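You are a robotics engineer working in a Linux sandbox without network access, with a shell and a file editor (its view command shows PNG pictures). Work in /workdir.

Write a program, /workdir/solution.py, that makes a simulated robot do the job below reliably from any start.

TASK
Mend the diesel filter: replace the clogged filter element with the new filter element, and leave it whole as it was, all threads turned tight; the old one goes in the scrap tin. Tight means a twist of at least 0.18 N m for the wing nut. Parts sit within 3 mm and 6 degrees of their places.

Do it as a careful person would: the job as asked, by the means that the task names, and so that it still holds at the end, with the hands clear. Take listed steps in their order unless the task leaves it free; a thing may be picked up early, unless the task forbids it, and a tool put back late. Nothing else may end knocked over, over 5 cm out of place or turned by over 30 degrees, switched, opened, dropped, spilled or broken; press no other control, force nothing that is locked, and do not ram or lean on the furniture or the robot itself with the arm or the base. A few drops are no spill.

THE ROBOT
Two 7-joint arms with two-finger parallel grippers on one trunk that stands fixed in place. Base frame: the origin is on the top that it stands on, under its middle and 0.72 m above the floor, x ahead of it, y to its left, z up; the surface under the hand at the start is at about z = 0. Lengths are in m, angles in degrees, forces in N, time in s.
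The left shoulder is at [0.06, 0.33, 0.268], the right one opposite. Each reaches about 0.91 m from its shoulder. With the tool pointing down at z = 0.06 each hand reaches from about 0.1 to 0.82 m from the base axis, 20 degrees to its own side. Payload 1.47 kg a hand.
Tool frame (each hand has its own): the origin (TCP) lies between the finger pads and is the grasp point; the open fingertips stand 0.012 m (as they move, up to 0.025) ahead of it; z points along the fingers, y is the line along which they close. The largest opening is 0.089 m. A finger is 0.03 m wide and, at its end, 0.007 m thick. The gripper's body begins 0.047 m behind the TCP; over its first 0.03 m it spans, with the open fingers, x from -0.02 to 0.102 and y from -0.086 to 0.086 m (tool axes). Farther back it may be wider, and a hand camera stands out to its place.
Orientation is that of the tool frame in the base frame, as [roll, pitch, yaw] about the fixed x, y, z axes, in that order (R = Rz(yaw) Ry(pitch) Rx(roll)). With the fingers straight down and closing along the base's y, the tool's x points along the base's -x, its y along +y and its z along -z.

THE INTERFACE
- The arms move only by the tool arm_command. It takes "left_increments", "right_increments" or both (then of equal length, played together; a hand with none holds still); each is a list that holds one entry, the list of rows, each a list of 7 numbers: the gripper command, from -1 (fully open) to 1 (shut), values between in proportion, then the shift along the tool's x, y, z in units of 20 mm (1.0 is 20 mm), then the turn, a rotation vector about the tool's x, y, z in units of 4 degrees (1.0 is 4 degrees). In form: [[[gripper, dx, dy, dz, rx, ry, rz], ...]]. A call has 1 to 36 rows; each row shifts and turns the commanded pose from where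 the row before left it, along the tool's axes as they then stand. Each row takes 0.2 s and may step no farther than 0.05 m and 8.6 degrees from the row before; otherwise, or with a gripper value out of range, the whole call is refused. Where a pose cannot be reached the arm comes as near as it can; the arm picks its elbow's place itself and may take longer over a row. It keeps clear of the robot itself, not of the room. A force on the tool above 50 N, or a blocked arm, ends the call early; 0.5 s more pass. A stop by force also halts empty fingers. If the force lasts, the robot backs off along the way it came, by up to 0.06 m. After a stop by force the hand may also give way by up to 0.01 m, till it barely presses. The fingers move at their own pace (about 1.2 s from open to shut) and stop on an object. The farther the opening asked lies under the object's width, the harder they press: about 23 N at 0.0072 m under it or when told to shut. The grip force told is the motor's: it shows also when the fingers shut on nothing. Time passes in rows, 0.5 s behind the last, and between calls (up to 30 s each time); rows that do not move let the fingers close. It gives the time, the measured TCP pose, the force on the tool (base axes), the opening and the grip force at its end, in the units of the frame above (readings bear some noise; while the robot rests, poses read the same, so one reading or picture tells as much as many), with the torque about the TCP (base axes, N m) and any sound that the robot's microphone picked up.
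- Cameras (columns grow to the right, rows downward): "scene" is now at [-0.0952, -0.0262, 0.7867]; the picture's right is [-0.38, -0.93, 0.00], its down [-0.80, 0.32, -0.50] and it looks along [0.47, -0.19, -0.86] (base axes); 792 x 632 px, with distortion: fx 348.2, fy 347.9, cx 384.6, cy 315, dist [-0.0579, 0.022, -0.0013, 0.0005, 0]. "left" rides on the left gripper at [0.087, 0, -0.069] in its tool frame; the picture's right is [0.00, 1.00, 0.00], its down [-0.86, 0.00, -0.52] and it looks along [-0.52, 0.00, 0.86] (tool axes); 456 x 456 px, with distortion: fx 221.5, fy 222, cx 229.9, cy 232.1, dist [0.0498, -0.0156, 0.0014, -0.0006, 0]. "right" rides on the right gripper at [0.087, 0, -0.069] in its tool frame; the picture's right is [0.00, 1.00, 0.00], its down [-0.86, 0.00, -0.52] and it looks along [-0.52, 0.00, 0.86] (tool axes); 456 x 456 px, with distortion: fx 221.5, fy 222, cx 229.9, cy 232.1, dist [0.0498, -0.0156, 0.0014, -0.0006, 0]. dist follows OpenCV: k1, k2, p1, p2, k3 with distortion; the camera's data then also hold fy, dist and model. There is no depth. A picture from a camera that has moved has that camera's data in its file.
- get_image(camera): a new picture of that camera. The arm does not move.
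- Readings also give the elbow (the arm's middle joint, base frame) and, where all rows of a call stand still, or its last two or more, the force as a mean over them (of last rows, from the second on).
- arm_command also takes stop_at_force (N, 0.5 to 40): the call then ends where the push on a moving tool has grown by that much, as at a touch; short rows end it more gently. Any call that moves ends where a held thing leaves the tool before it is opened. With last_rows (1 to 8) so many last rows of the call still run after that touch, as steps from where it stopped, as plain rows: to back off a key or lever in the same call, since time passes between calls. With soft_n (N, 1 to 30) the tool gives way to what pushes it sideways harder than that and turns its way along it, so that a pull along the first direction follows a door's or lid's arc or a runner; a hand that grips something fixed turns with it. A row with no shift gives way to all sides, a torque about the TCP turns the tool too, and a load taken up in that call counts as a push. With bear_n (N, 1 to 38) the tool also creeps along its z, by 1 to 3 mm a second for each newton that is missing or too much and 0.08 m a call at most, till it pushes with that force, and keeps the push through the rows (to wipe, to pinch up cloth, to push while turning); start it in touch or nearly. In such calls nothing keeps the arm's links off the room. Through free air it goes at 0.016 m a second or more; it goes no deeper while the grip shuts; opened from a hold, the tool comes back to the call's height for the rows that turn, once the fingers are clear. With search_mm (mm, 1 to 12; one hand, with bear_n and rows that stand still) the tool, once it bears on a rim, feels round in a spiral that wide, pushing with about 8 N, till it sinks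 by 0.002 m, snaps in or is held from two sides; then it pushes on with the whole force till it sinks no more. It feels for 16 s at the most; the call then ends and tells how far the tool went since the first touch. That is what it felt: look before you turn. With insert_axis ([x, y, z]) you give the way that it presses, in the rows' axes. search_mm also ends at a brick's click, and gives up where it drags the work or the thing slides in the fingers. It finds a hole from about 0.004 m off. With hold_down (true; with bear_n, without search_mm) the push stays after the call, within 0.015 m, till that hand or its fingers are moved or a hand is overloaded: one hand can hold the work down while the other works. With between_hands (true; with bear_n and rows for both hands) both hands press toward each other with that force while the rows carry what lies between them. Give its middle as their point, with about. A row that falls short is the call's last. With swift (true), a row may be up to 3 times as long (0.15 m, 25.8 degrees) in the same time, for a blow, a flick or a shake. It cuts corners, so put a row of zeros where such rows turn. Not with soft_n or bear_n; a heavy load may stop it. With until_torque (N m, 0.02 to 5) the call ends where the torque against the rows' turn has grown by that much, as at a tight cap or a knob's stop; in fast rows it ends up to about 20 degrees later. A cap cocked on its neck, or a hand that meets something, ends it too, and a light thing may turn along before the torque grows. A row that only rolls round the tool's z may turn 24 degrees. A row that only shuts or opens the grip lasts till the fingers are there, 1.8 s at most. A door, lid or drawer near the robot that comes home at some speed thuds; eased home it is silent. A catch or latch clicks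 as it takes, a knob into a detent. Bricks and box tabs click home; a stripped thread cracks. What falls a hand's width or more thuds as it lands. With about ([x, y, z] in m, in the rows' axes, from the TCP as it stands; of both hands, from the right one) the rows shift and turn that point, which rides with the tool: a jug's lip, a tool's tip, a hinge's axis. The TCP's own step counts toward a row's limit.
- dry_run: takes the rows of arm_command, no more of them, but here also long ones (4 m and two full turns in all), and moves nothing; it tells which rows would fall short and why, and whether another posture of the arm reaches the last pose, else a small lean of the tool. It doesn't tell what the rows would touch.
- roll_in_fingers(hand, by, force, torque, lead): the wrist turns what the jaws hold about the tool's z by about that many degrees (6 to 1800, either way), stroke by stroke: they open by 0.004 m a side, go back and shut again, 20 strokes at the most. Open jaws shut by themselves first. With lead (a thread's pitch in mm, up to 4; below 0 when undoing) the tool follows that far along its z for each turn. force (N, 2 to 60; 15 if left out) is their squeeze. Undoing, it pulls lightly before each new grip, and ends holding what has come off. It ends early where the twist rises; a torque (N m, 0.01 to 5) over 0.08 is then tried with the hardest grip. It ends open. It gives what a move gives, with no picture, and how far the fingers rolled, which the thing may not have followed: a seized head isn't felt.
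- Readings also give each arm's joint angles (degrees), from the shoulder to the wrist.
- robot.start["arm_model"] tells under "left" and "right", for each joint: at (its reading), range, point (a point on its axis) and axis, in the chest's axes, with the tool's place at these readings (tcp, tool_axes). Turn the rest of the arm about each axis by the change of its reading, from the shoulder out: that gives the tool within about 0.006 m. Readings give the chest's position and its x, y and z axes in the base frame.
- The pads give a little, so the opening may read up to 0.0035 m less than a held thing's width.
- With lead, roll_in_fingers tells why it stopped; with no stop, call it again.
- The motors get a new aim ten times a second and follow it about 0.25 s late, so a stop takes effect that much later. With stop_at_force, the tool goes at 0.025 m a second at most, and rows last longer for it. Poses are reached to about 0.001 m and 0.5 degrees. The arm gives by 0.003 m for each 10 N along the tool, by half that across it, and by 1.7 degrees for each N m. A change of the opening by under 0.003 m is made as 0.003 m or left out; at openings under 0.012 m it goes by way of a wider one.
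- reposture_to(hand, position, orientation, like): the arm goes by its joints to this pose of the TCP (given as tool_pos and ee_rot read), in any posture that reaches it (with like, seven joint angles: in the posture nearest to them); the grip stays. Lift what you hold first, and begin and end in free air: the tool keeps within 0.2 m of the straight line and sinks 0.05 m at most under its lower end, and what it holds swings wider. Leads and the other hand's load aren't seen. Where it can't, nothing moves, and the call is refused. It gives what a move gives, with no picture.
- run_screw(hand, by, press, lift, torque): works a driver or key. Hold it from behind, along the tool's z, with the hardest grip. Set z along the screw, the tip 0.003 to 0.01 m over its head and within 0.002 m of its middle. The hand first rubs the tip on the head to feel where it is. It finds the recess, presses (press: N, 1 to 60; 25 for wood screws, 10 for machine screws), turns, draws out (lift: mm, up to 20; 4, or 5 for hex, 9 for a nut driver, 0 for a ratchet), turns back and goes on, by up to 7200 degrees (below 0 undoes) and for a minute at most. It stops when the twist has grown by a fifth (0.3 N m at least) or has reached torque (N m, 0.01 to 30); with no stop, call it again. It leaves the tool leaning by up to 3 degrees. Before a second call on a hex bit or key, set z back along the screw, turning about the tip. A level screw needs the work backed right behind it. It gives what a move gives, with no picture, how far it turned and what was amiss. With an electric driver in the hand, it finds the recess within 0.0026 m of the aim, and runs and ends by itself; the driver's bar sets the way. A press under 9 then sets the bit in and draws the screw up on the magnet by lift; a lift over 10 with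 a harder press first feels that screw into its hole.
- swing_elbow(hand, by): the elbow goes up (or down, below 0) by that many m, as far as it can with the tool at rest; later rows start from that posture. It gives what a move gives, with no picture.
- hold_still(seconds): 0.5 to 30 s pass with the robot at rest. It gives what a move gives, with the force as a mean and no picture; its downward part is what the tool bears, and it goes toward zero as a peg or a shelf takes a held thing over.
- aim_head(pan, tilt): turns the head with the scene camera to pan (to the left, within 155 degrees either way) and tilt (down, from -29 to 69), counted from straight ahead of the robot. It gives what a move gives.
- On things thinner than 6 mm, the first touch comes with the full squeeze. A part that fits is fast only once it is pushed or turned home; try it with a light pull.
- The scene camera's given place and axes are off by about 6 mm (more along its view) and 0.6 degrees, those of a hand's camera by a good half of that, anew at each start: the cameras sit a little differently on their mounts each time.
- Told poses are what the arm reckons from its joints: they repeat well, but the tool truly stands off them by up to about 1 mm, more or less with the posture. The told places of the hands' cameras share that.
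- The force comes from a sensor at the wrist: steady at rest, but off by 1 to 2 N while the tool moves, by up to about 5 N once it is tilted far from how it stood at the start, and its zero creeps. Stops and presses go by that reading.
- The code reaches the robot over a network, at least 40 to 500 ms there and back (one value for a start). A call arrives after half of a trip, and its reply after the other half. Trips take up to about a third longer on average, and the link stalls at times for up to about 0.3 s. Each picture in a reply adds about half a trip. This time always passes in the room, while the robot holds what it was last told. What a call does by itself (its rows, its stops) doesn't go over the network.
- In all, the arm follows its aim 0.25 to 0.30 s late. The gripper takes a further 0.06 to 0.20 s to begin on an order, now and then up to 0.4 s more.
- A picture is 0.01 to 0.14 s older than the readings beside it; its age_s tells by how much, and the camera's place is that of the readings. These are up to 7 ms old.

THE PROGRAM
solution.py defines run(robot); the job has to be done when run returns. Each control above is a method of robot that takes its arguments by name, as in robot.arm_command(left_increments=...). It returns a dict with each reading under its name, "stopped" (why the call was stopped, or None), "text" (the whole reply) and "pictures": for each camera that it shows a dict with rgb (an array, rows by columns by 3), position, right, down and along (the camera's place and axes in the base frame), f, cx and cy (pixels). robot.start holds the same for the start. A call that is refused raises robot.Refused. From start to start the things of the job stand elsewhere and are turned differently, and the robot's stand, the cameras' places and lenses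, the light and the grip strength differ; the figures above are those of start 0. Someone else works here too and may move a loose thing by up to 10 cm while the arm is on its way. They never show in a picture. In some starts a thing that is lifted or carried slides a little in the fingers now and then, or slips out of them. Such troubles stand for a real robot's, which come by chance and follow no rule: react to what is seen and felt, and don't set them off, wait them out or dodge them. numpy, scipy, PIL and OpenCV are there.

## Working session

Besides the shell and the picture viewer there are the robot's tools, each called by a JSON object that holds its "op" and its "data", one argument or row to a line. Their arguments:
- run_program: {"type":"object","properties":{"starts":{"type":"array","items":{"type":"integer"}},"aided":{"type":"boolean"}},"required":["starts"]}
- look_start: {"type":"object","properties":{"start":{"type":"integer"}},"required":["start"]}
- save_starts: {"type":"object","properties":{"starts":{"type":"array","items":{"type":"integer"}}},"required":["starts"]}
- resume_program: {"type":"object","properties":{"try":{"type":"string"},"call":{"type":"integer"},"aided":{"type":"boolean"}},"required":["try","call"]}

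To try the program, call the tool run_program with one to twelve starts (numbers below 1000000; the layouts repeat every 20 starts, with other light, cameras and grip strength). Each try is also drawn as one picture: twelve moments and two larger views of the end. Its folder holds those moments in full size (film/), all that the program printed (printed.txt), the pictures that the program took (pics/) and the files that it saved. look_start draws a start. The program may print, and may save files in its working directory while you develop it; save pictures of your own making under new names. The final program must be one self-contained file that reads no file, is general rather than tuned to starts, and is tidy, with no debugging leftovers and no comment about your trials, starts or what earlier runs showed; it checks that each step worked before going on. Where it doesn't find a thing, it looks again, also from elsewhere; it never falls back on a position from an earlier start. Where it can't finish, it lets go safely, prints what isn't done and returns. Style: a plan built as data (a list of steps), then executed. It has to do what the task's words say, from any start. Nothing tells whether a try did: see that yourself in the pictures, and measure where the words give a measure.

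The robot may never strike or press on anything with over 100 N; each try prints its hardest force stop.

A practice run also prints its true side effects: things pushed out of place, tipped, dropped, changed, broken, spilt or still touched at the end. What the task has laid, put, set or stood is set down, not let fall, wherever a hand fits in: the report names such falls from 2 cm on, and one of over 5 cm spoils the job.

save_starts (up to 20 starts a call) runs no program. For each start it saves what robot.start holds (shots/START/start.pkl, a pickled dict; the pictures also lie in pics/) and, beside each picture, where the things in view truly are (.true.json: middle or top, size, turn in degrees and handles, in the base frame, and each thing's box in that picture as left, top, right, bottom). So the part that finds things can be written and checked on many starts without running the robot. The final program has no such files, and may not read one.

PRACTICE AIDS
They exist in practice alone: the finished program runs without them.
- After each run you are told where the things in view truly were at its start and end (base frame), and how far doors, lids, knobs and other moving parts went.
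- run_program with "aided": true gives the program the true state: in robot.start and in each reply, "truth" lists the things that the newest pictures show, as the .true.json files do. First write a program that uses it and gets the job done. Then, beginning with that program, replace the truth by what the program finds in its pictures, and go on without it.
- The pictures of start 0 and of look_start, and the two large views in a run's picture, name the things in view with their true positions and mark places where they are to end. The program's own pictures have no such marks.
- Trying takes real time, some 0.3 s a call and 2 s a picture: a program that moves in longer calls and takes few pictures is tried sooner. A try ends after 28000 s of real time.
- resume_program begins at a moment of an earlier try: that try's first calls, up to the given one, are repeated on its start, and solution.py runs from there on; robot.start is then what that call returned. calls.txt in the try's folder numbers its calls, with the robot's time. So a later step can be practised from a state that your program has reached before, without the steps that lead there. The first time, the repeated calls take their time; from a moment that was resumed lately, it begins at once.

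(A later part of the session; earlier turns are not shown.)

```bash
cd /workdir && sed -n 1,400p src/50_job.py
```

```text
# ---------------------------------------------------------------- the job

STACK = ('old', 'plate', 'cover', 'washer', 'nut')      # as the filter is found, from the bottom up
TALLEST = BOARD.height + BODY.height + NUT.height       # nothing on the board can stand higher
PITCH = 1.5 * MM
TIGHT = 0.25                                            # N m; the filter body itself turns at not much more

# Slacks: the doubt in a pose, in m along and radians about the base axes.
LEVEL = np.array([0.004, 0.004, 0.0001, 0.001, 0.001, 0.15])
ROUGH = np.array([0.02, 0.02, 0.0004, 0.001, 0.001, 0.1])
HELD = np.array([0.001, 0.0005, 0.0001, 0.002, 0.002, 0.02])
SLID = np.array([0.003, 0.0005, 0.003, 0.005, 0.05, 0.02])
SEATED = np.array([0.0002, 0.0002, 0.004, 0.03, 0.03, 0.02])

# Shares of a thing's edges that have to show: where it is expected, and where it is sought.
CONFIRMED, FOUND = 0.32, 0.5

# Where the hand looks from: x, y, z and yaw. First in the base frame, then from the board's middle.
LOOKOUTS = ((0.38, 0.05, 0.38, 0), (0.33, -0.05, 0.38, -90), (0.27, 0.05, 0.38, -180), (0.5, -0.2, 0.38, 0), (0.4, 0.2, 0.38, -30))
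STATIONS = ((0.2, 0, 0.38, 0), (0.02, 0, 0.38, 0), (0, -0.125, 0.38, -90), (-0.06, 0, 0.38, -180))
FAR_STATIONS = ((0.1, 0.15, 0.36, -230), (-0.1, -0.2, 0.36, -150), (0.1, -0.3, 0.36, -60), (0.2, 0.12, 0.36, 20))
# The views round the filter: yaw, lean, height, and how far back from the stud.
ROUND = ((-180, 0, 0.3, 0), (-180, 0, 0.2, 0), (-90, 0, 0.2, 0), (0, 0, 0.3, 0), (0, -25, 0.215, 0.03), (0, 0, 0.2, 0))
OUT_OF_THE_WAY = Stance(np.array([0.25, 0.52, 0.42]), 0)

# The heights at which a loose thing may rest: on the bench, and on the filter.
LOW_FLOORS, HIGH_FLOORS = (0, 0.005, 0.01, 0.015, 0.021, 0.027), (0.105, 0.115, 0.125, 0.133, 0.14, 0.147, 0.153)

# Where a hole is sought (mm) if it isn't found at the first try; a held part is less sure along x.
FEELING = np.array([(0, 0), (1.1, 0), (-1.1, 0), (0, 1), (0, -1), (2.2, 0), (-2.2, 0), (1.1, 1), (-1.1, -1)]) * MM


def upright(shape, spot, z, yaw=0.0):
    return Thing(shape, Pose(at(spot, z), turn('z', yaw)))


class Job:
    """The steps of the plan, and the skills that they are made of. The right hand does the work."""

    def __init__(self, robot):
        self.robot, self.hand, self.left, self.bench = robot, Hand(robot, 'right'), Hand(robot, 'left'), Bench()
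        self.held = self.load = None    # the name of the part in the hand, and that part in the tool's frame
        self.width = 0.0                # the opening at which the jaws last closed on a part
        self.tare = 0.0                 # the upward force that the empty hand reads
        self.home = None                # a stance over the board and the joint angles in it
        self.views = self.first = None  # the latest survey, while it holds; the first one and what was known then

    # -------- getting about

    def route(self, start, goal, load=None):
        """Up, across and down: the corners of a way that passes over everything."""
        top = max([0 if load else TALLEST] + [thing.points[:, 2].max() for thing in self.bench.others()])
        points = np.vstack([hand_hull(0), load.points]) if load else hand_hull(0)
        level = top + 0.015 - min(np.min(points @ start.but(lean=lean).pose.axes[2])
                                  for lean in np.linspace(start.lean, goal.lean, 5))
        return [start.at_height(max(level, start.position[2])), goal.at_height(max(level, goal.position[2])), goal]

    def travel(self, goal):
        hand = self.hand
        for corner in self.route(hand.aim, goal.but(opening=0) if self.load else goal, self.load):
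            if corner.gap(hand.aim.pose) > MM or abs(corner.yaw - hand.aim.yaw) > 1 or corner.opening != hand.aim.opening:
                hand.move(corner, step=0.025 if self.load else 0.04)
                hand.reckon()
                self.check_load()

    def reachable(self, goals, start=None, load=None):
        """The first of the goals that the arm can get to, by way of the start if there is one."""
        lead = self.route(self.hand.aim, start) if start else []
        return next((goal for goal in goals[:16] if self.hand.reaches(lead + self.route(start or self.hand.aim, goal, load))), None)

    def go_home(self):
        """Goes up over the board, and into the usual posture if the arm has lost it."""
        (stance, joints), hand = self.home, self.hand
        stance = stance.but(opening=0) if self.load else stance
        with suppress(Trouble):
            hand.move(hand.aim.at_height(max(hand.aim.position[2], stance.position[2])))
        if hand.reaches([stance]):
            hand.move(stance)
        if np.abs(hand.read('joint angles') - joints).max() > 15:
            hand.reposture(stance, joints)

    # -------- looking

    def look_from(self, stance):
        self.travel(stance)
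        return self.hand.look()

    def survey(self, stations):
        """Views of the bench from those stations that the arm reaches."""
        stances = [Stance(at(self.bench.board.middle, 0) + place, yaw) for *place, yaw in stations]
        return [self.look_from(stance) for stance in stances if self.reachable([stance])]

    def find_filter(self):
        """Finds the filter by its painted cover, and the board under it."""
        self.left.move(OUT_OF_THE_WAY, step=0.04)
        bench, steel, lid = self.bench, KINDS['body'].materials, BOARD.height + KINDS['cover'].seat
        for *place, yaw in LOOKOUTS:
            views = [self.look_from(Stance(np.array(place), yaw))]
            for lead in leads(COVER, ('paint',), views, [], at(place, lid + 0.04))[0][:6]:
                covers = scan(COVER, ('paint',), views, patch(lead, 0.04, 0.003), [np.eye(3)], [lid], 2)
                cover = settle(covers, ('paint',), views, [], LEVEL, 0)
                bodies = scan(BODY, steel, views, patch(cover.thing.middle, 0.006, 0.003), KINDS['body'].attitudes, [BOARD.height], 2)
                body = settle(bodies, steel, views, [cover.thing], LEVEL, 0)
                if min(cover.edges, body.edges) > 0.45:
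                    boards = [Thing(BOARD, body.thing.pose @ Pose((side * 0.075, 0, -BOARD.height))) for side in (1, -1)]
                    bench.board = settle(boards, ('wood',), views, [body.thing, cover.thing], ROUGH, 0).thing
                    bench.things = {'body': body.thing}
                    bench.things.update({name: bench.seat(name) for name in STACK})
                    return
        raise Trouble('the filter is not to be seen')

    def recalibrate(self, views, names):
        """Fits the camera's mount, the board and these parts of the filter to the views; gives the parts."""
        bench = self.bench
        *parts, board = calibrate(self.hand.mount, views, [*map(bench.things.get, names), bench.board],
                                  [ROUGH] * len(names) + [ROUGH + [0, 0, 0.003, 0, 0, 0]])
        bench.board = upright(BOARD, board.middle, 0, heading(board.pose.axes[:, 0]))
        bench.note('body', bench.levelled('body', parts[0]))
        for view in (*self.views, *views):
            view.refresh()
        return parts

    def measure(self):
        """Surveys the bench and goes round the filter, to learn just where it stands and how the camera sits."""
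        bench = self.bench
        self.travel(Stance(at(bench.board.middle, 0.35), -90))
        self.home, self.views = (self.hand.aim, self.hand.read('joint angles')), self.survey(STATIONS)
        balance(self.hand.mount, self.views, bench.board, bench.others())
        self.recalibrate(self.views, ('body', 'cover'))
        close = [self.look_from(Stance(at(bench.stud_top, z) + turn('z', yaw)[:, 0] * back, yaw, lean)) for yaw, lean, z, back in ROUND]
        self.recalibrate(close, ('body', 'cover'))
        z = bench.seat('nut').pose.origin[2]
        bench.things['nut'], = scan(NUT, ('steel',), close, patch(bench.stud_top, 0.002, 0.001), KINDS['body'].attitudes, [z], 1)
        body, cover, nut = self.recalibrate(close, ('body', 'cover', 'nut'))
        if judge(body, ('steel',), close, [cover]).edges < 0.4:
            raise Trouble('the pictures of the filter do not agree')
        bench.things['nut'] = upright(NUT, bench.stud_top, z, heading(nut.pose.axes[:, 0]))
        self.first = self.views, dict(bench.things)

    def in_the_way(self, name, views):
        """All that may hide the thing in these views."""
        return self.bench.others(name) + [self.load.carried(view.tool) for view in views if self.load]

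    def sighted(self, name, view, slack=LEVEL):
        """Whether the view shows the thing about where it is thought to be; notes just where."""
        kind, thing, others = KINDS[name], self.bench.things[name], self.in_the_way(name, [view])
        if kind.round and thing.pose.tilt < UPRIGHT:
            slack = slack * [1, 1, 1, 1, 1, 0.001]
        sighting = settle([thing], kind.materials, [view], others, slack, rounds=int(name != 'body'))
        if sighting.edges > CONFIRMED:
            self.bench.note(name, sighting.thing)
        return sighting.edges > CONFIRMED

    def confirm(self, name, view, slack=LEVEL):
        if not self.sighted(name, view, slack):
            if name != 'body':
                del self.bench.things[name]
            else:
                self.inspect(name, self.bench.stud_top, [BOARD.height], 0.12)
            raise Trouble(f'the {KINDS[name].title} is not where it was')

    def inspect(self, name, place, floors=LOW_FLOORS, half=0.03):
        """Looks at a place from three sides; True if the thing is there, in whatever way it lies."""
        bench, kind, away = self.bench, KINDS[name], heading(self.bench.stud_top - place)
        far_out = np.clip(bench.board.distance(at(place, 0.007)) - 0.1, 0, 0.11)
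        eye = at(place, 0.2 + max(0.4 * max(floors), half - 0.03, far_out, self.load.points[:, 2].max() if self.load else 0))
        for yaw in sorted(windings(0, 45), key=lambda yaw: abs(wrapped(yaw - away)) + 0.1 * abs(yaw - self.hand.aim.yaw)):
            stances = [Stance(eye + turn('z', yaw) @ offset, yaw) for offset in ((-0.03, 0.07, 0), (0.06, 0, 0), (-0.03, -0.07, 0))]
            if self.hand.reaches(self.route(self.hand.aim, stances[0], self.load) + stances[1:]):
                break
        else:
            return False
        views = [self.look_from(stance) for stance in stances]
        others = self.in_the_way(name, views)
        starts = scan(kind.shape, kind.materials, views, patch(place, half, 0.0025), kind.attitudes, floors)
        if kind.seat and length((place - bench.stud_top)[:2]) < half:
            ways = [np.eye(3)] if kind.round else KINDS['body'].attitudes
            heights = bench.seat(name).pose.origin[2] + np.arange(0, 0.009, 0.002)
            starts += scan(kind.shape, kind.materials, views, patch(bench.stud_top, MM, MM), ways, heights, 1)
        sighting = settle(starts, kind.materials, views, others)
        thing = sighting.thing
        inside = thing.pose.outward(kind.shape.skin - 1.5 * MM * kind.shape.normals)
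        sunk = np.mean(bench.room(inside[:, None], others) < 0)
        if sighting.edges < FOUND or sighting.colour < -0.7 or sighting.extent < 120 or sunk > 0.3:
            return False
        if kind.either_end and thing.pose.tilt > 90:
            thing = centred(kind.shape, thing.middle, thing.pose.axes @ turn('x', 180))
        if thing.pose.tilt < (UPRIGHT if name != 'tin' else 3):
            thing = adjust([bench.levelled(name, thing)], [LEVEL], views, others)[0]
        bench.note(name, thing)
        return True

    def places(self, name, views, earlier):
        """Where the views suggest that the thing may be, the likeliest first, with the floors to try there."""
        bench, kind = self.bench, KINDS[name]
        if name == 'tin':
            tins = scan(TIN, kind.materials, views, patch(bench.board.middle, 0.22, 0.005), kind.attitudes, (0, 0.008, 0.015), 3)
            return [(tin.middle, LOW_FLOORS) for tin in tins]
        around, found = at(bench.board.middle, 0.008 + 0.45 * kind.shape.height), []
        if earlier:
            now, then = ([thing for key, thing in known.items() if key not in ('body', 'tin')] for known in (bench.things, earlier[1]))
            points, heats = leads(kind.shape, kind.materials, views, now, around, (earlier[0], then))
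            found = [(point, LOW_FLOORS) for point in points[heats > 0.12][:3]]
            found.insert(int(np.sum(heats[:1] > 0.25)), (bench.stud_top, HIGH_FLOORS))
        points = leads(kind.shape, kind.materials[:1], views, bench.others(), around)[0]
        return found + [(point, LOW_FLOORS) for point in points[:3] if all(length(point - other) > 0.03 for other, _ in found)]

    def locate(self, name):
        """Seeks the thing all over the bench, unless its place is known."""
        if name in self.bench.things:
            return
        self.views = self.views or self.survey(STATIONS)
        comparable = self.views is not self.first[0] and len(self.views) == len(self.first[0])
        if not any(self.inspect(name, *place) for place in self.places(name, self.views, self.first if comparable else None)):
            if not any(self.inspect(name, *place) for place in self.places(name, self.survey(FAR_STATIONS), None)):
                raise Trouble(f'the {KINDS[name].title} is not to be found')

    # -------- taking and putting

    def holds(self):
        """Whether the jaws are still on what they closed on; they get time to close again if they have given."""
        if abs(self.hand.opening - self.width) > 2 * MM or self.hand.read('finger_force') < 12:
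            self.hand.rest(1.5)
        return abs(self.hand.opening - self.width) < 2.8 * MM

    def check_load(self):
        if self.load and not self.holds():
            raise Trouble(f'the {KINDS[self.held].title} has slipped out of the hand')

    def plain_grip(self, name):
        """The best way to take the part upright from above, if there is one."""
        if self.bench.things[name].pose.tilt < UPRIGHT or self.bench.on_stud(name):
            return self.reachable(best_first(self.bench.plain_grips(name)))

    def grasp(self, name, grip):
        """Closes the jaws on the part, after a look from just above it and another from between the fingers."""
        hand, bench = self.hand, self.bench
        planned, on_stud = bench.things[name], bench.on_stud(name)
        top = max(planned.points[:, 2].max(), on_stud * bench.stud_top[2])
        view = self.look_from(grip.shifted((top + 0.012 - outline(grip)[:, 2].min()) * UP))
        if on_stud:
            self.confirm('body', view)
        self.confirm(name, view)
        seen = bench.things[name]
        motion = seen.pose @ planned.pose.inverse()
        position = bench.stud_top if on_stud else motion.outward(grip.position)
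        grip = grip.but(position=at(position, grip.position[2]), yaw=grip.yaw + heading(motion.axes[:, 0]))
        hand.move(grip.at_height(hand.aim.position[2]))
        short = hand.feel_down(grip.position[2], 0.004, 5)
        if short > 0.2 * MM:
            hand.move(hand.aim.shifted(MM * UP))
        if short > 3 * MM or not on_stud and not (self.sighted(name, hand.look()) and apart(bench.things[name], seen) < 3 * MM):
            del bench.things[name]
            raise Trouble(f'the fingers did not get round the {KINDS[name].title}')
        bench.things[name], self.tare, self.views = seen, hand.read('force')[2], None
        hand.set_jaws(0)
        self.width = hand.opening
        if not 0.5 < self.width / thickness(seen, grip.pose) < 1.5:
            del bench.things[name]
            raise Trouble(f'the jaws did not close on the {KINDS[name].title}')

    def lift(self, name):
        """Lifts the part that the jaws have closed on, till it is clear of the stud or of the ground."""
        hand, on_stud = self.hand, self.bench.on_stud(name)
        if on_stud and name == 'nut':
            self.unscrew()
        thing = self.bench.things.pop(name)
        load = thing.carried(hand.aim.pose.inverse())
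        self.held, self.load = name, load.nudged([0, -load.middle[1], 0, 0, 0, 0])
        start, rise = hand.aim, 0.015 + on_stud * (self.bench.stud_top - thing.pose.origin)[2]
        if not hand.move(start.shifted(rise * UP), 0.005, stop_at_force=8):
            hand.feel_down(start.position[2], 0.005, 5)
            self.held = self.load = None
            raise Trouble(f'the {KINDS[name].title} is stuck')
        self.check_load()

    def let_go(self, thing):
        """Opens the jaws a little and draws them up off the load, which then stands as that thing."""
        hand = self.hand
        self.check_load()
        self.bench.things[self.held], self.held, self.load = thing, None, None
        hand.set_jaws(min(self.width + 0.012, FULLY_OPEN))
        hand.move(hand.aim.shifted((thing.points[:, 2].max() + 0.012 - outline(hand.aim)[:, 2].min()) * UP), 0.015)

    def set_down(self, goal):
        """Sets the load down by touch."""
        self.travel(goal.shifted(0.02 * UP))
        for _ in range(2):
            above = self.hand.feel_down(goal.position[2] - 0.012, 0.0025, 2.5) - 0.012
            if above < 4 * MM:
                break
        if above > 0.014:
            raise Trouble(f'something is in the way of the {KINDS[self.held].title}')
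        self.let_go(self.load.carried(goal.pose))

    def moves(self, name):
        """Pairs of a grip and a landing on the board that bring the part nearer to standing free, the best first."""
        bench, tried = self.bench, set()
        plain = self.plain_grip(name)
        for grip, lean in chain([(plain, 0)] if plain else [], best_first(bench.turnings(name)) if not plain else []):
            if (grip.yaw, grip.lean) not in tried and len(tried) < 40:
                tried.add((grip.yaw, grip.lean))
                if grip is plain or self.reachable([grip]):
                    load = bench.things[name].carried(grip.pose.inverse())
                    goal = self.reachable(best_first(bench.on_board(name, load, grip.but(lean=lean))), grip, load)
                    if goal:
                        yield grip, goal

    def clear(self, name):
        """Brings the part to stand upright and free, where it can be taken from above."""
        for _ in range(5):
            self.locate(name)
            if self.bench.stands(name) and self.plain_grip(name):
                return
            grip, goal = next(self.moves(name), (None, None))
            if not grip:
                del self.bench.things[name]
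                raise Trouble(f'there is no way to get at the {KINDS[name].title}')
            self.grasp(name, grip)
            self.lift(name)
            self.set_down(goal)
            if grip.lean or goal.lean:
                self.go_home()
            if grip.lean or goal.lean or not self.sighted(name, self.hand.look()):
                self.inspect(name, self.bench.things.pop(name).middle)
        raise Trouble(f'the {KINDS[name].title} will not stand')

    def take(self, name):
        """Takes the part upright from above."""
        self.locate(name)
        if not self.bench.on_stud(name):
            self.clear(name)
        grip = self.plain_grip(name)
        if not grip:
            raise Trouble(f'the {KINDS[name].title} is out of reach')
        self.grasp(name, grip)
        self.lift(name)

    # -------- the wing nut

    def twist(self, yaw, swing=15, **guard):
        """Turns the nut till the hand is at that yaw, following the thread."""
        aim = self.hand.aim
        return self.hand.move(Stance(aim.position + PITCH * (yaw - aim.yaw) / 360 * UP, yaw, opening=0), swing=swing, **guard)

    def regrip(self, yaw):
        """Lets go of the wings, swings back to that yaw, and takes them again."""
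        wide = self.hand.aim.but(opening=2 * NUT.radius + 0.009)
        self.hand.follow([wide, *wide.toward(wide.but(yaw=yaw), swing=23), wide.but(yaw=yaw, opening=0)])
        if not self.holds():
            del self.bench.things['nut']
            raise Trouble('the jaws did not close on the wings')

    def thread_holds(self):
        """Whether the nut withstands a light pull; if not, it stays lifted off the stud."""
        hand, start = self.hand, self.hand.aim
        for rise in (2.2 * MM, 3.6 * MM, 5 * MM):
            hand.follow([start.shifted(rise * UP)] * 5)
            if self.tare - hand.read('force')[2] > 2.5:
                return hand.move(start)
        return False

    def unscrew(self):
        for _ in range(20):
            self.twist(0)
            if not self.thread_holds():
                self.bench.things['nut'] = upright(NUT, self.bench.stud_top, self.hand.aim.position[2] - KINDS['nut'].hold)
                return
            self.regrip(-180)
        raise Trouble('the wing nut does not come off')

    def start_thread(self):
        """Sets the held nut on the stud and gives it half a turn; True if the thread has caught."""
        hand, load = self.hand, self.load
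        touch = self.bench.stud_top[2] + load.pose.origin[2]
        hand.move(hand.aim.at_height(touch + 0.006), 0.005)
        if not 0.2 * MM < hand.feel_down(touch - 0.005, 0.001, 3) < 0.01:
            return False
        self.check_load()
        self.held = self.load = None
        self.bench.things['nut'] = upright(NUT, self.bench.stud_top, self.bench.stud_top[2] - PITCH / 2)
        self.twist(-180)
        if self.thread_holds():
            hand.set_jaws(0.02)
            return True
        self.held, self.load = 'nut', load
        del self.bench.things['nut']
        return False

    def tighten(self):
        hand = self.hand
        if 'nut' not in self.bench.things or not self.bench.on_stud('nut'):
            self.fit('nut')
        self.grasp('nut', self.bench.plain_grips('nut')[0][1])
        for _ in range(20):
            if not self.twist(-180, until_torque=0.1):
                break
            self.regrip(0)
```

```bash
cd /workdir && sed -n 401,900p src/50_job.py
```

```text
        torques = [0.0]
        while torques[-1] < TIGHT and len(torques) < 11:
            self.twist(hand.aim.yaw - 2.5)
            hand.rest()
            torques.append(hand.read('torque')[2])
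        self.bench.things['nut'] = upright(NUT, self.bench.stud_top, hand.aim.position[2] - KINDS['nut'].hold, hand.aim.yaw)
        hand.set_jaws(0.03)
        if max(torques) < 0.21:
            raise Trouble('the wing nut is not tight yet')
        if not self.sits('nut'):
            self.clear('nut')
            raise Trouble('the wing nut jammed before it was down')
        print(f'The wing nut is turned tight with {max(torques):.2f} N m.')

    # -------- the elements and the parts over them

    def scrap(self, name):
        """Sets the part down in the tin, standing or lying."""
        bench = self.bench
        if 'tin' in bench.things:
            self.inspect('tin', bench.things.pop('tin').middle)
        self.locate('tin')
        self.locate(name)
        lying = abs(bench.things[name].pose.tilt - 90) < 2 * UPRIGHT
        grip = self.reachable(best_first(bench.pinches(name, [0]))) if lying else self.plain_grip(name)
        if grip:
            self.grasp(name, grip)
            self.lift(name)
        elif bench.in_tin(bench.things[name]):
            return
        else:
            self.take(name)
        stance, tin = self.hand.aim.but(opening=self.width + 0.012), bench.things['tin']
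        goal = self.reachable(best_first(bench.into_tin(name, self.load, stance)), load=self.load)
        if not goal:
            raise Trouble('there is no way into the tin')
        self.confirm('tin', self.look_from(goal.shifted(0.08 * UP)))
        self.set_down(goal.shifted(bench.things['tin'].middle - tin.middle))
        if not (self.inspect(name, bench.things.pop(name).middle) and bench.in_tin(bench.things[name])):
            raise Trouble(f'the {KINDS[name].title} is not in the tin')

    def line_up(self, offset):
        """Brings the load's hole over the stud, by what the picture shows of both."""
        hand, bench, kind = self.hand, self.bench, KINDS[self.held]

        def over_stud():
            down = Stance(np.zeros(3), 0, opening=0)
            hole, foot = (down.pose.outward(self.load.pose.outward(z * UP)) for z in (kind.mouth, 0))
            return down.but(position=bench.stud_top + 0.015 * UP - at(hole, foot[2]))

        view = self.look_from(over_stud())
        self.confirm('body', view)
        firm, slid = (settle([self.load.carried(view.tool)], kind.materials, [view], bench.others(), slack, 1) for slack in (HELD, SLID))
        sighting = slid if slid.edges > firm.edges + (0.02 if apart(slid.thing, firm.thing) > 3 * MM else 0.12) else firm
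        if sighting.edges < 0.25 or sighting.thing.pose.tilt > 6:
            raise Trouble(f'the {kind.title} has shifted in the fingers')
        self.load = sighting.thing.carried(view.tool.inverse())
        hand.move(over_stud().shifted(at(offset, 0)))

    def sits(self, name):
        """Whether a look from above shows the part down on its seat."""
        bench, aim = self.bench, self.hand.aim
        view = self.look_from(Stance(at(bench.stud_top, max(aim.position[2], 0.21)), aim.yaw, opening=0.07))
        self.confirm('body', view)
        expected = Thing(KINDS[name].shape, Pose(bench.seat(name).pose.origin, bench.things[name].pose.axes))
        self.confirm(name, view, SEATED)
        if apart(bench.things[name], expected) > 3 * MM:
            return False
        bench.things[name] = expected
        return True

    def slide_on(self):
        """Lowers the load over the stud, slowly where it may meet something; True if it came down to its seat."""
        hand, name = self.hand, self.held
        hang = self.load.pose.origin[2]
        entry, seat = self.bench.stud_top[2] - KINDS[name].mouth + hang, self.bench.seat(name).pose.origin[2] + hang
        path = [hand.aim]
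        for z, step in ((entry + 0.004, 0.004), (entry - 0.004, 0.001), (seat + 0.004, 0.004), (seat - 0.005, 0.0015)):
            path += path[-1].toward(hand.aim.at_height(z), step)
        hand.follow(path[1:], stop_at_force=2.5)
        if hand.aim.position[2] > seat + 0.005:
            return False
        self.let_go(self.bench.seat(name))
        if not self.sits(name):
            raise Trouble(f'the {KINDS[name].title} does not sit right')
        return True

    def fit(self, name):
        """Puts the part on the stud: down on its seat, or, if it is the nut, with its thread started."""
        self.take(name)
        for offset in FEELING:
            self.line_up(offset)
            if self.start_thread() if name == 'nut' else self.slide_on():
                return
        raise Trouble(f'the {KINDS[name].title} does not go onto the stud')

    def check(self):
        """Makes sure that the clogged element is still in the tin, and leaves the hand clear."""
        bench = self.bench
        if not (self.inspect('old', bench.things.pop('old', bench.things['tin']).middle) and bench.in_tin(bench.things['old'])):
            self.scrap('old')
        self.go_home()

    # -------- when something has gone wrong

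    def regroup(self):
        """Gets the hand up and empty; what it still holds is set down on the board."""
        hand, self.views = self.hand, None
        hand.rest(1.5)
        if self.load and not self.holds():
            self.held = self.load = None
        if not self.load and hand.aim.opening == 0:
            hand.set_jaws(min(max(hand.opening, self.width) + 0.012, FULLY_OPEN))
        if self.home:
            self.go_home()
        if self.load:
            self.locate('tin')
            name, stance = self.held, hand.aim.but(opening=self.width + 0.012)
            goal = self.reachable(best_first(self.bench.on_board(name, self.load, stance)), load=self.load)
            if not goal:
                raise Trouble(f'there is no room to set the {KINDS[name].title} down')
            self.set_down(goal)
            self.inspect(name, self.bench.things.pop(name).middle)

    def leave_off(self):
        """Lowers what the hand may still hold till it rests on something, and lets go."""
        with suppress(Trouble, self.robot.Refused):
            if self.load:
                self.hand.feel_down(0, 0.004, 3)
                self.let_go(self.load.carried(self.hand.aim.pose))

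    def attempt(self, action, *arguments, tries=7):
        """Does a step, beginning it anew after each trouble; False if it can't be done."""
        troubled = False
        for number in range(tries + 1):
            try:
                if troubled:
                    self.regroup()
                if number < tries:
                    action(self, *arguments)
                return number < tries
            except (Trouble, self.robot.Refused, ValueError, LookupError) as trouble:
                print(f'Trouble: {trouble}')
                troubled = True
        return False


PLAN = [
    ('find the filter', Job.find_filter),
    ('measure where the filter stands', Job.measure),
    ('find the scrap tin', Job.locate, 'tin'),
    ('have the new element stand ready', Job.clear, 'new'),
    ('undo the wing nut and set it aside', Job.clear, 'nut'),
    ('set the copper washer aside', Job.clear, 'washer'),
    ('set the cover aside', Job.clear, 'cover'),
    ('set the pressure plate aside', Job.clear, 'plate'),
    ('put the clogged element in the scrap tin', Job.scrap, 'old'),
    ('fit the new element', Job.fit, 'new'),
    ('fit the pressure plate', Job.fit, 'plate'),
    ('fit the cover', Job.fit, 'cover'),
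    ('fit the copper washer', Job.fit, 'washer'),
    ('start the wing nut on its thread', Job.fit, 'nut'),
    ('tighten the wing nut', Job.tighten),
    ('check the work', Job.check),
]


def run(robot):
    job = Job(robot)
    for number, (_, *step) in enumerate(PLAN):
        if not job.attempt(*step):
            job.leave_off()
            print('Not done:', '; '.join(title for title, *_ in PLAN[number:]))
            return
    print('The filter is mended.')
```

```bash
cd /workdir && cat src/20_vision.py
```

```text
# ---------------------------------------------------------------- vision

# Each material's colour (a, b of CIELAB) at these lightnesses.
LIGHTNESS = (5, 15, 30, 45, 60, 75, 88, 97)
MATERIALS = {
    'steel': [(0, 0), (1, 2), (2, 3), (2, 3), (1, 1), (1, 1), (1, 0), (0, 0)],
    'copper': [(15, 9), (21, 20), (27, 30), (31, 36), (28, 41), (17, 40), (5, 31), (-2, 13)],
    'brass': [(4, 6), (8, 19), (8, 31), (7, 38), (5, 44), (0, 47), (-3, 40), (-7, 24)],
    'paint': [(17, 7), (30, 20), (39, 28), (44, 28), (37, 22), (24, 14), (12, 8), (6, 5)],
    'paper': [(6, 7), (11, 20), (14, 34), (18, 44), (17, 53), (12, 58), (4, 55), (-4, 40)],
    'soot': [(1, 2), (2, 7), (3, 9), (4, 11), (3, 10), (2, 9), (2, 7), (0, 4)],
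    'wood': [(3, 6), (7, 14), (8, 18), (9, 22), (9, 25), (8, 25), (6, 20), (2, 10)],
    'stone': [(1, 2), (2, 5), (2, 6), (3, 7), (3, 8), (3, 8), (2, 5), (1, 2)],
}
WOOD_RGB = np.array([160, 127, 93])

# A finger's thickness (second column) by the distance behind its tip.
FINGER = np.array([(0, 7), (18, 7), (19, 13), (41, 13), (43, 18), (49, 20), (62, 32), (68, 48)]) * MM


def fingertip(opening):
    """How far the fingertips stand ahead of the grasp point."""
    return float(np.interp(opening, [0.03, 0.04, 0.05, 0.06, 0.075, 0.089], [0.025, 0.024, 0.0228, 0.021, 0.017, 0.012]))


@dataclass
class Thing:
    shape: Shape
    pose: Pose

    @property
    def middle(self):
        return self.pose.outward(self.shape.middle)

    @cached_property
    def points(self):
        return self.pose.outward(self.shape.hull)

    def distance(self, points):
        return self.shape.distance(self.pose.inward(points))

    def carried(self, motion):
        return Thing(self.shape, motion @ self.pose)

    def nudged(self, step):
        """Shifted by step[:3] and turned about its middle by step[3:]."""
        pivot = Pose(self.shape.middle)
        return Thing(self.shape, (self.pose @ pivot).nudged(np.asarray(step, float)) @ pivot.inverse())


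def centred(shape, middle, axes):
    return Thing(shape, Pose(middle - axes @ shape.middle, axes))


class Mount:
    """What is known of a hand's camera beyond what its pictures tell."""

    def __init__(self):
        self.offset = Pose()        # its true frame in its told frame
        self.bias = np.zeros(3)     # how far its told places stand off the told places of the tool
        self.seat = None            # its told frame in the tool's frame
        self.gain = np.ones(3)      # takes out its colour cast


class View:
    """A picture from a hand's camera, with the pose and the opening of that hand."""

    def __init__(self, picture, mount, tool, opening):
        left, _, right = np.linalg.svd(np.array([picture[k] for k in ('right', 'down', 'along')], float).T)
        self.told, self.told_tool = Pose(picture['position'], left @ right), tool
        self.mount, self.opening, self.rgb = mount, opening, np.asarray(picture['rgb'])
        self.lens = np.array([[picture['f'], 0, picture['cx']], [0, picture['fy'], picture['cy']], [0, 0, 1]], float)
        self.distortion = np.array(picture['dist'], float)
        self.size = np.array(self.rgb.shape[1::-1])
        self.tints = {}

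    def refresh(self):
        """Forgets what was worked out with an earlier state of the mount."""
        self.tints = {}
        for name in ('lab', 'hand', 'grain'):
            vars(self).pop(name, None)

    @property
    def camera(self):
        return Pose(-self.mount.bias) @ self.told @ self.mount.offset

    @property
    def tool(self):
        """The tool's pose; the camera's told place is steadier than the tool's own reading."""
        return Pose(-self.mount.bias) @ self.told @ self.mount.seat.inverse() if self.mount.seat else self.told_tool

    def project(self, points):
        local, (k1, k2, p1, p2, k3) = self.camera.inward(points), self.distortion
        flat = local[..., :2] / np.maximum(local[..., 2:], 1e-3)
        r2 = np.minimum(flat[..., :1] ** 2 + flat[..., 1:] ** 2, 2.5)
        swell = 1 + r2 * (k1 + r2 * (k2 + r2 * k3)) + 2 * (p2 * flat[..., :1] + p1 * flat[..., 1:])
        return (flat * swell + r2 * [p2, p1]) * self.lens.diagonal()[:2] + self.lens[:2, 2]

    def meet(self, pixel, z):
        """Where the ray through the pixel reaches the height z."""
        x, y = cv2.undistortPoints(np.array([[pixel]], float), self.lens, self.distortion).ravel()
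        ray = self.camera.axes @ [x, y, 1]
        return self.camera.origin + ray * (z - self.camera.origin[2]) / min(ray[2], -1e-3)

    @cached_property
    def lab(self):
        balanced = np.clip(self.rgb * self.mount.gain / 255, 0, 1).astype(np.float32)
        return cv2.cvtColor(cv2.GaussianBlur(balanced, (0, 0), 0.6), cv2.COLOR_RGB2Lab)

    @cached_property
    def hand(self):
        """1 where the picture shows a finger, 2 where it shows the gripper's body or is at its border."""
        mask, tip, gap = np.zeros(self.size[::-1], np.uint8), fingertip(self.opening), self.opening / 2
        for side in (1, -1):
            for pair in zip(FINGER, FINGER[1:]):
                corners = [(x, side * y, tip - back + 0.5 * MM) for back, thickness in pair
                           for x in (-0.015, 0.015) for y in (gap - 0.5 * MM, gap + thickness + MM)]
                outline = np.rint(self.project(self.tool.outward(np.array(corners)))).astype(np.int32)
                cv2.fillConvexPoly(mask, cv2.convexHull(outline), 1)
        mask[round(0.84 * self.size[1]):] = mask[:3] = mask[:, :3] = mask[:, -3:] = 2
        return mask

    @cached_property
    def grain(self):
        """For each pixel, how plain an edge runs there (size) and across which direction (half the angle)."""
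        dx, dy = (cv2.Scharr(self.lab, -1, *order) / 32 for order in ((1, 0), (0, 1)))
        tensor = np.dstack([np.sum(dx * dx - dy * dy, -1), np.sum(2 * dx * dy, -1)])
        size = length(tensor)
        around = cv2.GaussianBlur(np.sqrt(size), (0, 0), 2.5) ** 2
        tensor *= ((self.hand == 0) / (size + 0.7 * around + 3))[..., None]
        return cv2.GaussianBlur(tensor.astype(np.float32), (0, 0), 0.9).view(np.complex64)[..., 0]

    def likeness(self, material):
        light, colour = self.lab[..., 0], self.lab[..., 1:]
        usual = np.dstack([np.interp(light, LIGHTNESS, channel) for channel in np.transpose(MATERIALS[material])])
        return np.exp(-0.5 * (length(colour - usual) / (4 + 0.14 * length(usual))) ** 2)

    def tint(self, materials):
        """For each pixel, from -1 to 1, how much more it looks like one of the materials than like the bench."""
        if materials not in self.tints:
            own, bench = (np.max([self.likeness(m) for m in group], 0) for group in (materials, ('wood', 'stone')))
            dark = np.clip((38 - self.lab[..., 0]) / 16, 0, 1) if 'soot' in materials else 0
            self.tints[materials] = ((own - bench * (1 - dark) - 0.3 * (1 - own)) * (self.hand == 0)).astype(np.float32)
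        return self.tints[materials]

    def clear(self, things):
        """1 where the picture shows neither the hand nor one of the things."""
        mask = (self.hand == 0).astype(np.uint8)
        for thing in things:
            for piece in thing.shape.pieces:
                points = thing.points[np.abs(piece.distance(thing.shape.hull)) < MM]
                cv2.fillConvexPoly(mask, cv2.convexHull(np.rint(self.project(points)).astype(np.int32)), 0)
        return cv2.erode(mask, np.ones((5, 5), np.uint8))

    def sample(self, image, pixels):
        column, row = np.moveaxis(np.clip(np.rint(pixels).astype(int), 0, self.size - 1), -1, 0)
        return image[row, column]

    def shows(self, points, things=(), steps=24):
        """Whether each point is in the picture, and not behind the hand or one of the things."""
        cover = self.sample(self.hand, self.project(points))
        between = np.abs(self.tool.inward(points)[:, 1]) < self.opening / 2 - 1.5 * MM
        seen, eye = (cover == 0) | (cover == 1) & between, self.camera.origin
        for thing in things:
            seen[seen] = ~thing.shape.hides(thing.pose.inward(points[seen]), thing.pose.inward(eye), steps)
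        return seen

    def trace(self, thing, others=(), steps=48):
        """The thing's edges that should show: their middles and spans in its own frame."""
        middles, spans = thing.shape.edges(thing.pose.inward(self.camera.origin))
        seen = self.shows(thing.pose.outward(middles), (thing, *others), steps)
        return middles[seen], spans[seen]

    def draw(self, pose, middles, spans):
        """Strokes as the picture should show them: their pixels, unit normals and lengths."""
        first, last = self.project(pose.outward(np.array([middles - spans / 2, middles + spans / 2])))
        along = last - first
        return (first + last) / 2, unit(along)[:, ::-1] * [1, -1], np.minimum(length(along), 6)

    def probe(self, pixels, normals, spread):
        """Looks across each stroke for an edge: how far off it lies, and how plain it is (0 to 1)."""
        if not len(pixels):
            return np.zeros(0), np.zeros(0)
        across = np.arange(-np.ceil(2.5 * spread) - 1, np.ceil(2.5 * spread) + 1.25, 0.5)
        line = pixels[:, None] + across[:, None] * normals[:, None]
        along = (normals[:, ::-1] * [1, -1])[:, None]
        left, middle, right = (cv2.remap(self.lab, (line + side * along).astype(np.float32), None, cv2.INTER_CUBIC)
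                               for side in (-1, 0, 1))
        colours = (left + middle + right) / 3
        slope = length(colours[:, 2:] - colours[:, :-2])
        drift = length(right - left)[:, 2:-2] / 2
        before, peak, after = slope[:, :-2], slope[:, 1:-1], slope[:, 2:]
        plain = peak ** 2 / (peak ** 2 + 2.0 ** 2 + 3 * drift ** 2) * ((peak >= before) & (peak > after))
        offsets = across[2:-2] + 0.25 * (after - before) / np.maximum(2 * peak - before - after, 1e-6) * (plain > 0)
        best = np.argmax(plain * peak ** 0.3 * np.exp(-0.5 * (offsets / spread) ** 2), axis=1)[:, None]
        return np.take_along_axis(offsets, best, 1)[:, 0], np.take_along_axis(plain, best, 1)[:, 0]

    def pull(self, points, normals):
        """How many pixels each point moves along its normal for each metre that it moves in the base frame."""
        camera = self.camera
        local = camera.inward(points)
        inward = -np.sum(normals * local[:, :2], -1) / local[:, 2]
        return (np.c_[normals, inward] * self.lens[0, 0] / local[:, 2:]) @ camera.axes.T

    def sweep(self, image, anchors, offsets, weights):
        """For each anchor pixel, the weighted sum of the image at the offsets from it."""
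        anchors, offsets = (np.rint(p).astype(int) @ [1, self.size[0]] for p in (anchors, offsets))
        return (np.take(image, anchors[:, None] + offsets, mode='clip') @ weights.astype(image.dtype)).real

    def match(self, anchors, offsets, normals, lengths):
        """How well the picture's edges agree with strokes that are laid at the offsets from each anchor."""
        return self.sweep(self.grain, anchors, offsets, lengths * (normals[:, 0] - 1j * normals[:, 1]) ** 2)

    def slip(self, drawings, radius):
        """The shift of the drawn strokes, within the radius, that fits the picture best."""
        pixels, normals, lengths = (np.concatenate(column) for column in zip(*drawings))
        shifts = lattice(*[np.arange(-radius, radius + 1)] * 2)
        return shifts[np.argmax(self.match(shifts, pixels, normals, lengths) - 0.002 * lengths.sum() * length(shifts))]


def adjust(things, slacks, views, others=(), mount=None, spreads=(2.5, 2, 1.5, 1.2, 1, 0.8), slip=0):
    """Moves the things onto the edges in the views, and with them the camera's mount, if it is given.

    A slack holds the doubt in a thing's pose: m along and radians about the base axes.
    With slip, the drawing may at first be off by that many pixels in each view.
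    """
    things = list(things)
    firmness = 1 / np.square(np.concatenate([*slacks, [0.005] * 3 + [0.01] * 3]))
    total = np.zeros(len(firmness))
    for number, spread in enumerate(spreads):
        if number % 3 == 0:
            traces = [[view.trace(t, [o for o in (*things, *others) if o is not t]) for t in things] for view in views]
        normal, drive = np.diag(firmness), -firmness * total
        for view, strokes in zip(views, traces):
            camera = view.camera
            drawings = [view.draw(thing.pose, *own) for thing, own in zip(things, strokes)]
            shift = view.slip(drawings, slip) if slip and number < 2 else np.zeros(2)
            for index, (pixels, normals, lengths) in enumerate(drawings):
                offsets, plain = view.probe(pixels + shift, normals, spread)
                weights = lengths / 6 * plain / (spread ** 2 + 2 * offsets ** 2)
                points = things[index].pose.outward(strokes[index][0])
                pulls, rows = view.pull(points, normals), np.zeros((len(points), len(total)))
                rows[:, 6 * index:6 * index + 6] = np.c_[pulls, np.cross(points - things[index].middle, pulls)]
                if mount:
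                    rows[:, -6:] = -np.c_[pulls @ camera.axes, np.cross(points - camera.origin, pulls) @ camera.axes]
                normal += rows.T @ (rows * weights[:, None])
                drive += rows.T @ ((offsets + normals @ shift) * weights)
        step = np.linalg.solve(normal, drive)
        total += step
        things = [thing.nudged(own) for thing, own in zip(things, step.reshape(-1, 6))]
        if mount:
            mount.offset = mount.offset @ Pose().nudged(step[-6:])
    return things


@dataclass
class Sighting:
    """A thing as it was fitted to some views, and how well they bear it out."""
    thing: Thing
    edges: float     # the share of its edges that show where they should
    colour: float    # the mean tint of its faces
    extent: float    # the length of those edges, in pixels

    @property
    def score(self):
        return (self.edges + 0.25 * self.colour - 0.3) * np.sqrt(self.extent)


def judge(thing, materials, views, others=()):
    found, extent, tints = 0.0, 1e-6, [0.0]
    skin, normals = thing.pose.outward(thing.shape.skin), thing.shape.normals @ thing.pose.axes.T
    for view in views:
        pixels, across, lengths = view.draw(thing.pose, *view.trace(thing, others))
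        offsets, plain = view.probe(pixels, across, 1.0)
        found, extent = found + np.sum(lengths * plain * np.exp(-0.5 * (offsets / 0.9) ** 2)), extent + lengths.sum()
        facing = skin[np.sum(normals * unit(view.camera.origin - skin), -1) > 0.3]
        tints += list(view.sample(view.tint(materials), view.project(facing[view.shows(facing, (thing, *others))])))
    return Sighting(thing, found / extent, float(np.mean(tints)), extent)


def scan(shape, materials, views, spots, attitudes, floors, keep=6):
    """Tries the shape at all spots, in all attitudes, resting on each floor; gives the best few that differ."""
    side = 0.27 * min(view.camera.origin[2] for view in views)
    count = np.ceil(np.ptp(spots, axis=0) / side + 1e-6)
    cells = np.floor((spots - spots.min(0)) * count / (np.ptp(spots, axis=0) + 1e-6))
    tiles = np.unique(cells @ [1, count[0]], return_inverse=True)[1]
    found = []
    for axes in attitudes:
        rest = -np.min((shape.hull - shape.middle) @ axes[2])
        for tile in range(tiles.max() + 1):
            middles = np.vstack([np.c_[spots[tiles == tile], np.full(np.sum(tiles == tile), z + rest)] for z in floors])
            thing = centred(shape, middles.mean(0), axes)
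            skin, normals = thing.pose.outward(shape.skin), shape.normals @ axes.T
            total, extent = np.zeros(len(middles)), 1e-6
            for view in views:
                anchors, anchor = view.project(middles), view.project(thing.middle)
                if np.any(np.abs(anchor / view.size - [0.5, 0.4]) > 0.5):
                    continue
                eye = thing.pose.inward(view.camera.origin)
                strokes = np.array(shape.edges(eye))
                strokes = strokes[:, ::1 + strokes.shape[1] // 250]
                pixels, across, lengths = view.draw(thing.pose, *strokes[:, ~shape.hides(strokes[0], eye, 10)])
                facing = skin[np.sum(normals * unit(view.camera.origin - skin), -1) > 0.3]
                facing = view.project(facing[::1 + len(facing) // 30]) - anchor
                total += view.match(anchors, pixels - anchor, across, lengths)
                total += view.sweep(view.tint(materials), anchors, facing, np.full(len(facing), 0.25 * lengths.sum() / max(len(facing), 1)))
                extent += lengths.sum()
            best = np.argmax(total)
            found.append((total[best] / np.sqrt(extent) - 0.1 * np.sqrt(extent), centred(shape, middles[best], axes)))
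    chosen = []
    for _, thing in sorted(found, key=lambda entry: -entry[0]):
        if len(chosen) < keep and all(apart(thing, other) > 0.3 * shape.reach for other in chosen):
            chosen.append(thing)
    return chosen


def settle(starts, materials, views, others, slack=(0.01,) * 3 + (0.4,) * 3, rounds=2):
    """Fits each of the starting things to the views; then shakes the best fit, to get it out of a false rest."""
    def fit(thing):
        return judge(adjust([thing], [slack], views, others, spreads=(4, 3.5, 3, 2.5, 2, 1.5, 1.2, 1, 0.8))[0],
                     materials, views, others)

    best = max(map(fit, starts), key=lambda sighting: sighting.score)
    shakes = np.diag(np.minimum(slack, [0.004] * 3 + [0.2] * 3))
    for _ in range(rounds):
        tried = [fit(best.thing.nudged(step)) for step in (*shakes, *-shakes) if length(step * [1, 1, 1, .02, .02, .02]) > 2 * MM]
        before, best = best, max([best, *tried], key=lambda sighting: sighting.score)
        if best.score < before.score + 0.5:
            break
    return best


def apart(thing, other):
    """How far the first thing's surface strays from that of the second."""
    return float(np.max(np.abs(other.distance(thing.points[::3]))))


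def leads(shape, materials, views, known, around, earlier=None):
    """Places worth a closer look, best first: they show the materials and differ from the earlier views, if any.

    They lie level with the point `around`, and those near it count more. `known` are the things whose
    places are known; `earlier` holds views from the same poses and what was known then.
    """
    cell, height = 2 * MM, around[2]
    xs, ys = np.arange(0, 0.8, cell), np.arange(-0.55, 0.55, cell)
    points = np.c_[lattice(xs, ys), np.full(len(xs) * len(ys), height)].reshape(len(xs), len(ys), 3)
    total, count = np.zeros(points.shape[:2], np.float32), np.zeros(points.shape[:2], np.float32)
    for number, view in enumerate(views):
        pixels = view.project(points).astype(np.float32)
        clear = cv2.remap(view.clear(known), pixels, None, cv2.INTER_NEAREST)
        evidence = cv2.remap(view.tint(materials), pixels, None, cv2.INTER_LINEAR)
        if earlier:
            past, past_pixels = earlier[0][number], earlier[0][number].project(points).astype(np.float32)
            both = clear * cv2.remap(past.clear(earlier[1]), past_pixels, None, cv2.INTER_NEAREST)
            now, then = cv2.remap(view.lab, pixels, None, cv2.INTER_LINEAR), cv2.remap(past.lab, past_pixels, None, cv2.INTER_LINEAR)
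            change = now - then
            drift = cv2.medianBlur(np.clip(change * both[..., None] * 2 + 128, 0, 255).astype(np.uint8), 61) / 2 - 64
            changed = np.clip((length((change - drift) * [0.6, 1, 1]) - 4) / 7, 0, 1)
            evidence = np.where(both, changed * (0.6 + 0.5 * evidence), 0.3 * evidence)
        total += clear * np.maximum(evidence, 0)
        count += clear
    size = 0.4 * shape.reach / cell
    heat = cv2.GaussianBlur(total, (0, 0), size) / (cv2.GaussianBlur(count, (0, 0), size) + 0.5)
    heat = (heat / (1 + (length(points - around) / 0.4) ** 4)).astype(np.float32)
    peaks = (heat == cv2.dilate(heat, np.ones((25, 25), np.uint8))) & (heat > 0.04)
    return points[peaks][np.argsort(-heat[peaks])], np.sort(heat[peaks])[::-1]


def calibrate(mount, views, things, slacks):
    """Finds how the camera sits on its hand, from views of upright things all round; gives their poses too."""
    rows = np.vstack([np.c_[view.told_tool.axes, np.eye(3)[:, :2]] for view in views])
    gaps = np.concatenate([view.told.origin - view.told_tool.origin for view in views])
    fitted = np.linalg.lstsq(rows, gaps, rcond=None)[0]
    turns = Rotation.from_matrix([view.told_tool.axes.T @ view.told.axes for view in views])
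    mount.seat, mount.bias = Pose(fitted[:3], turns.mean().as_matrix()), at(fitted[3:], 0)
    things = adjust(things, slacks, views, mount=mount, spreads=(2.5, 2.5, 2), slip=14)
    return adjust(things, slacks, views, mount=mount, spreads=(2, 1.5, 1.2, 1, 0.8, 0.8))


def board_spots(board, margin, spacing):
    """A grid of points on top of the board that keeps the margin from its edges."""
    halves = BOARD.hull.max(0)[:2] - margin
    axes = [np.linspace(-half, half, round(2 * half / spacing) + 1) for half in halves]
    return board.pose.outward(lattice(*axes, [BOARD.height]))


def balance(mount, views, board, things):
    """Finds the camera's colour cast from the bare wood of the board."""
    points = board_spots(board, margin=0.015, spacing=0.02)
    colours = np.vstack([view.sample(view.rgb, view.project(points[view.shows(points, things)])) for view in views])
    gain = WOOD_RGB / np.median(colours, axis=0)
    mount.gain = gain / gain[1]
```

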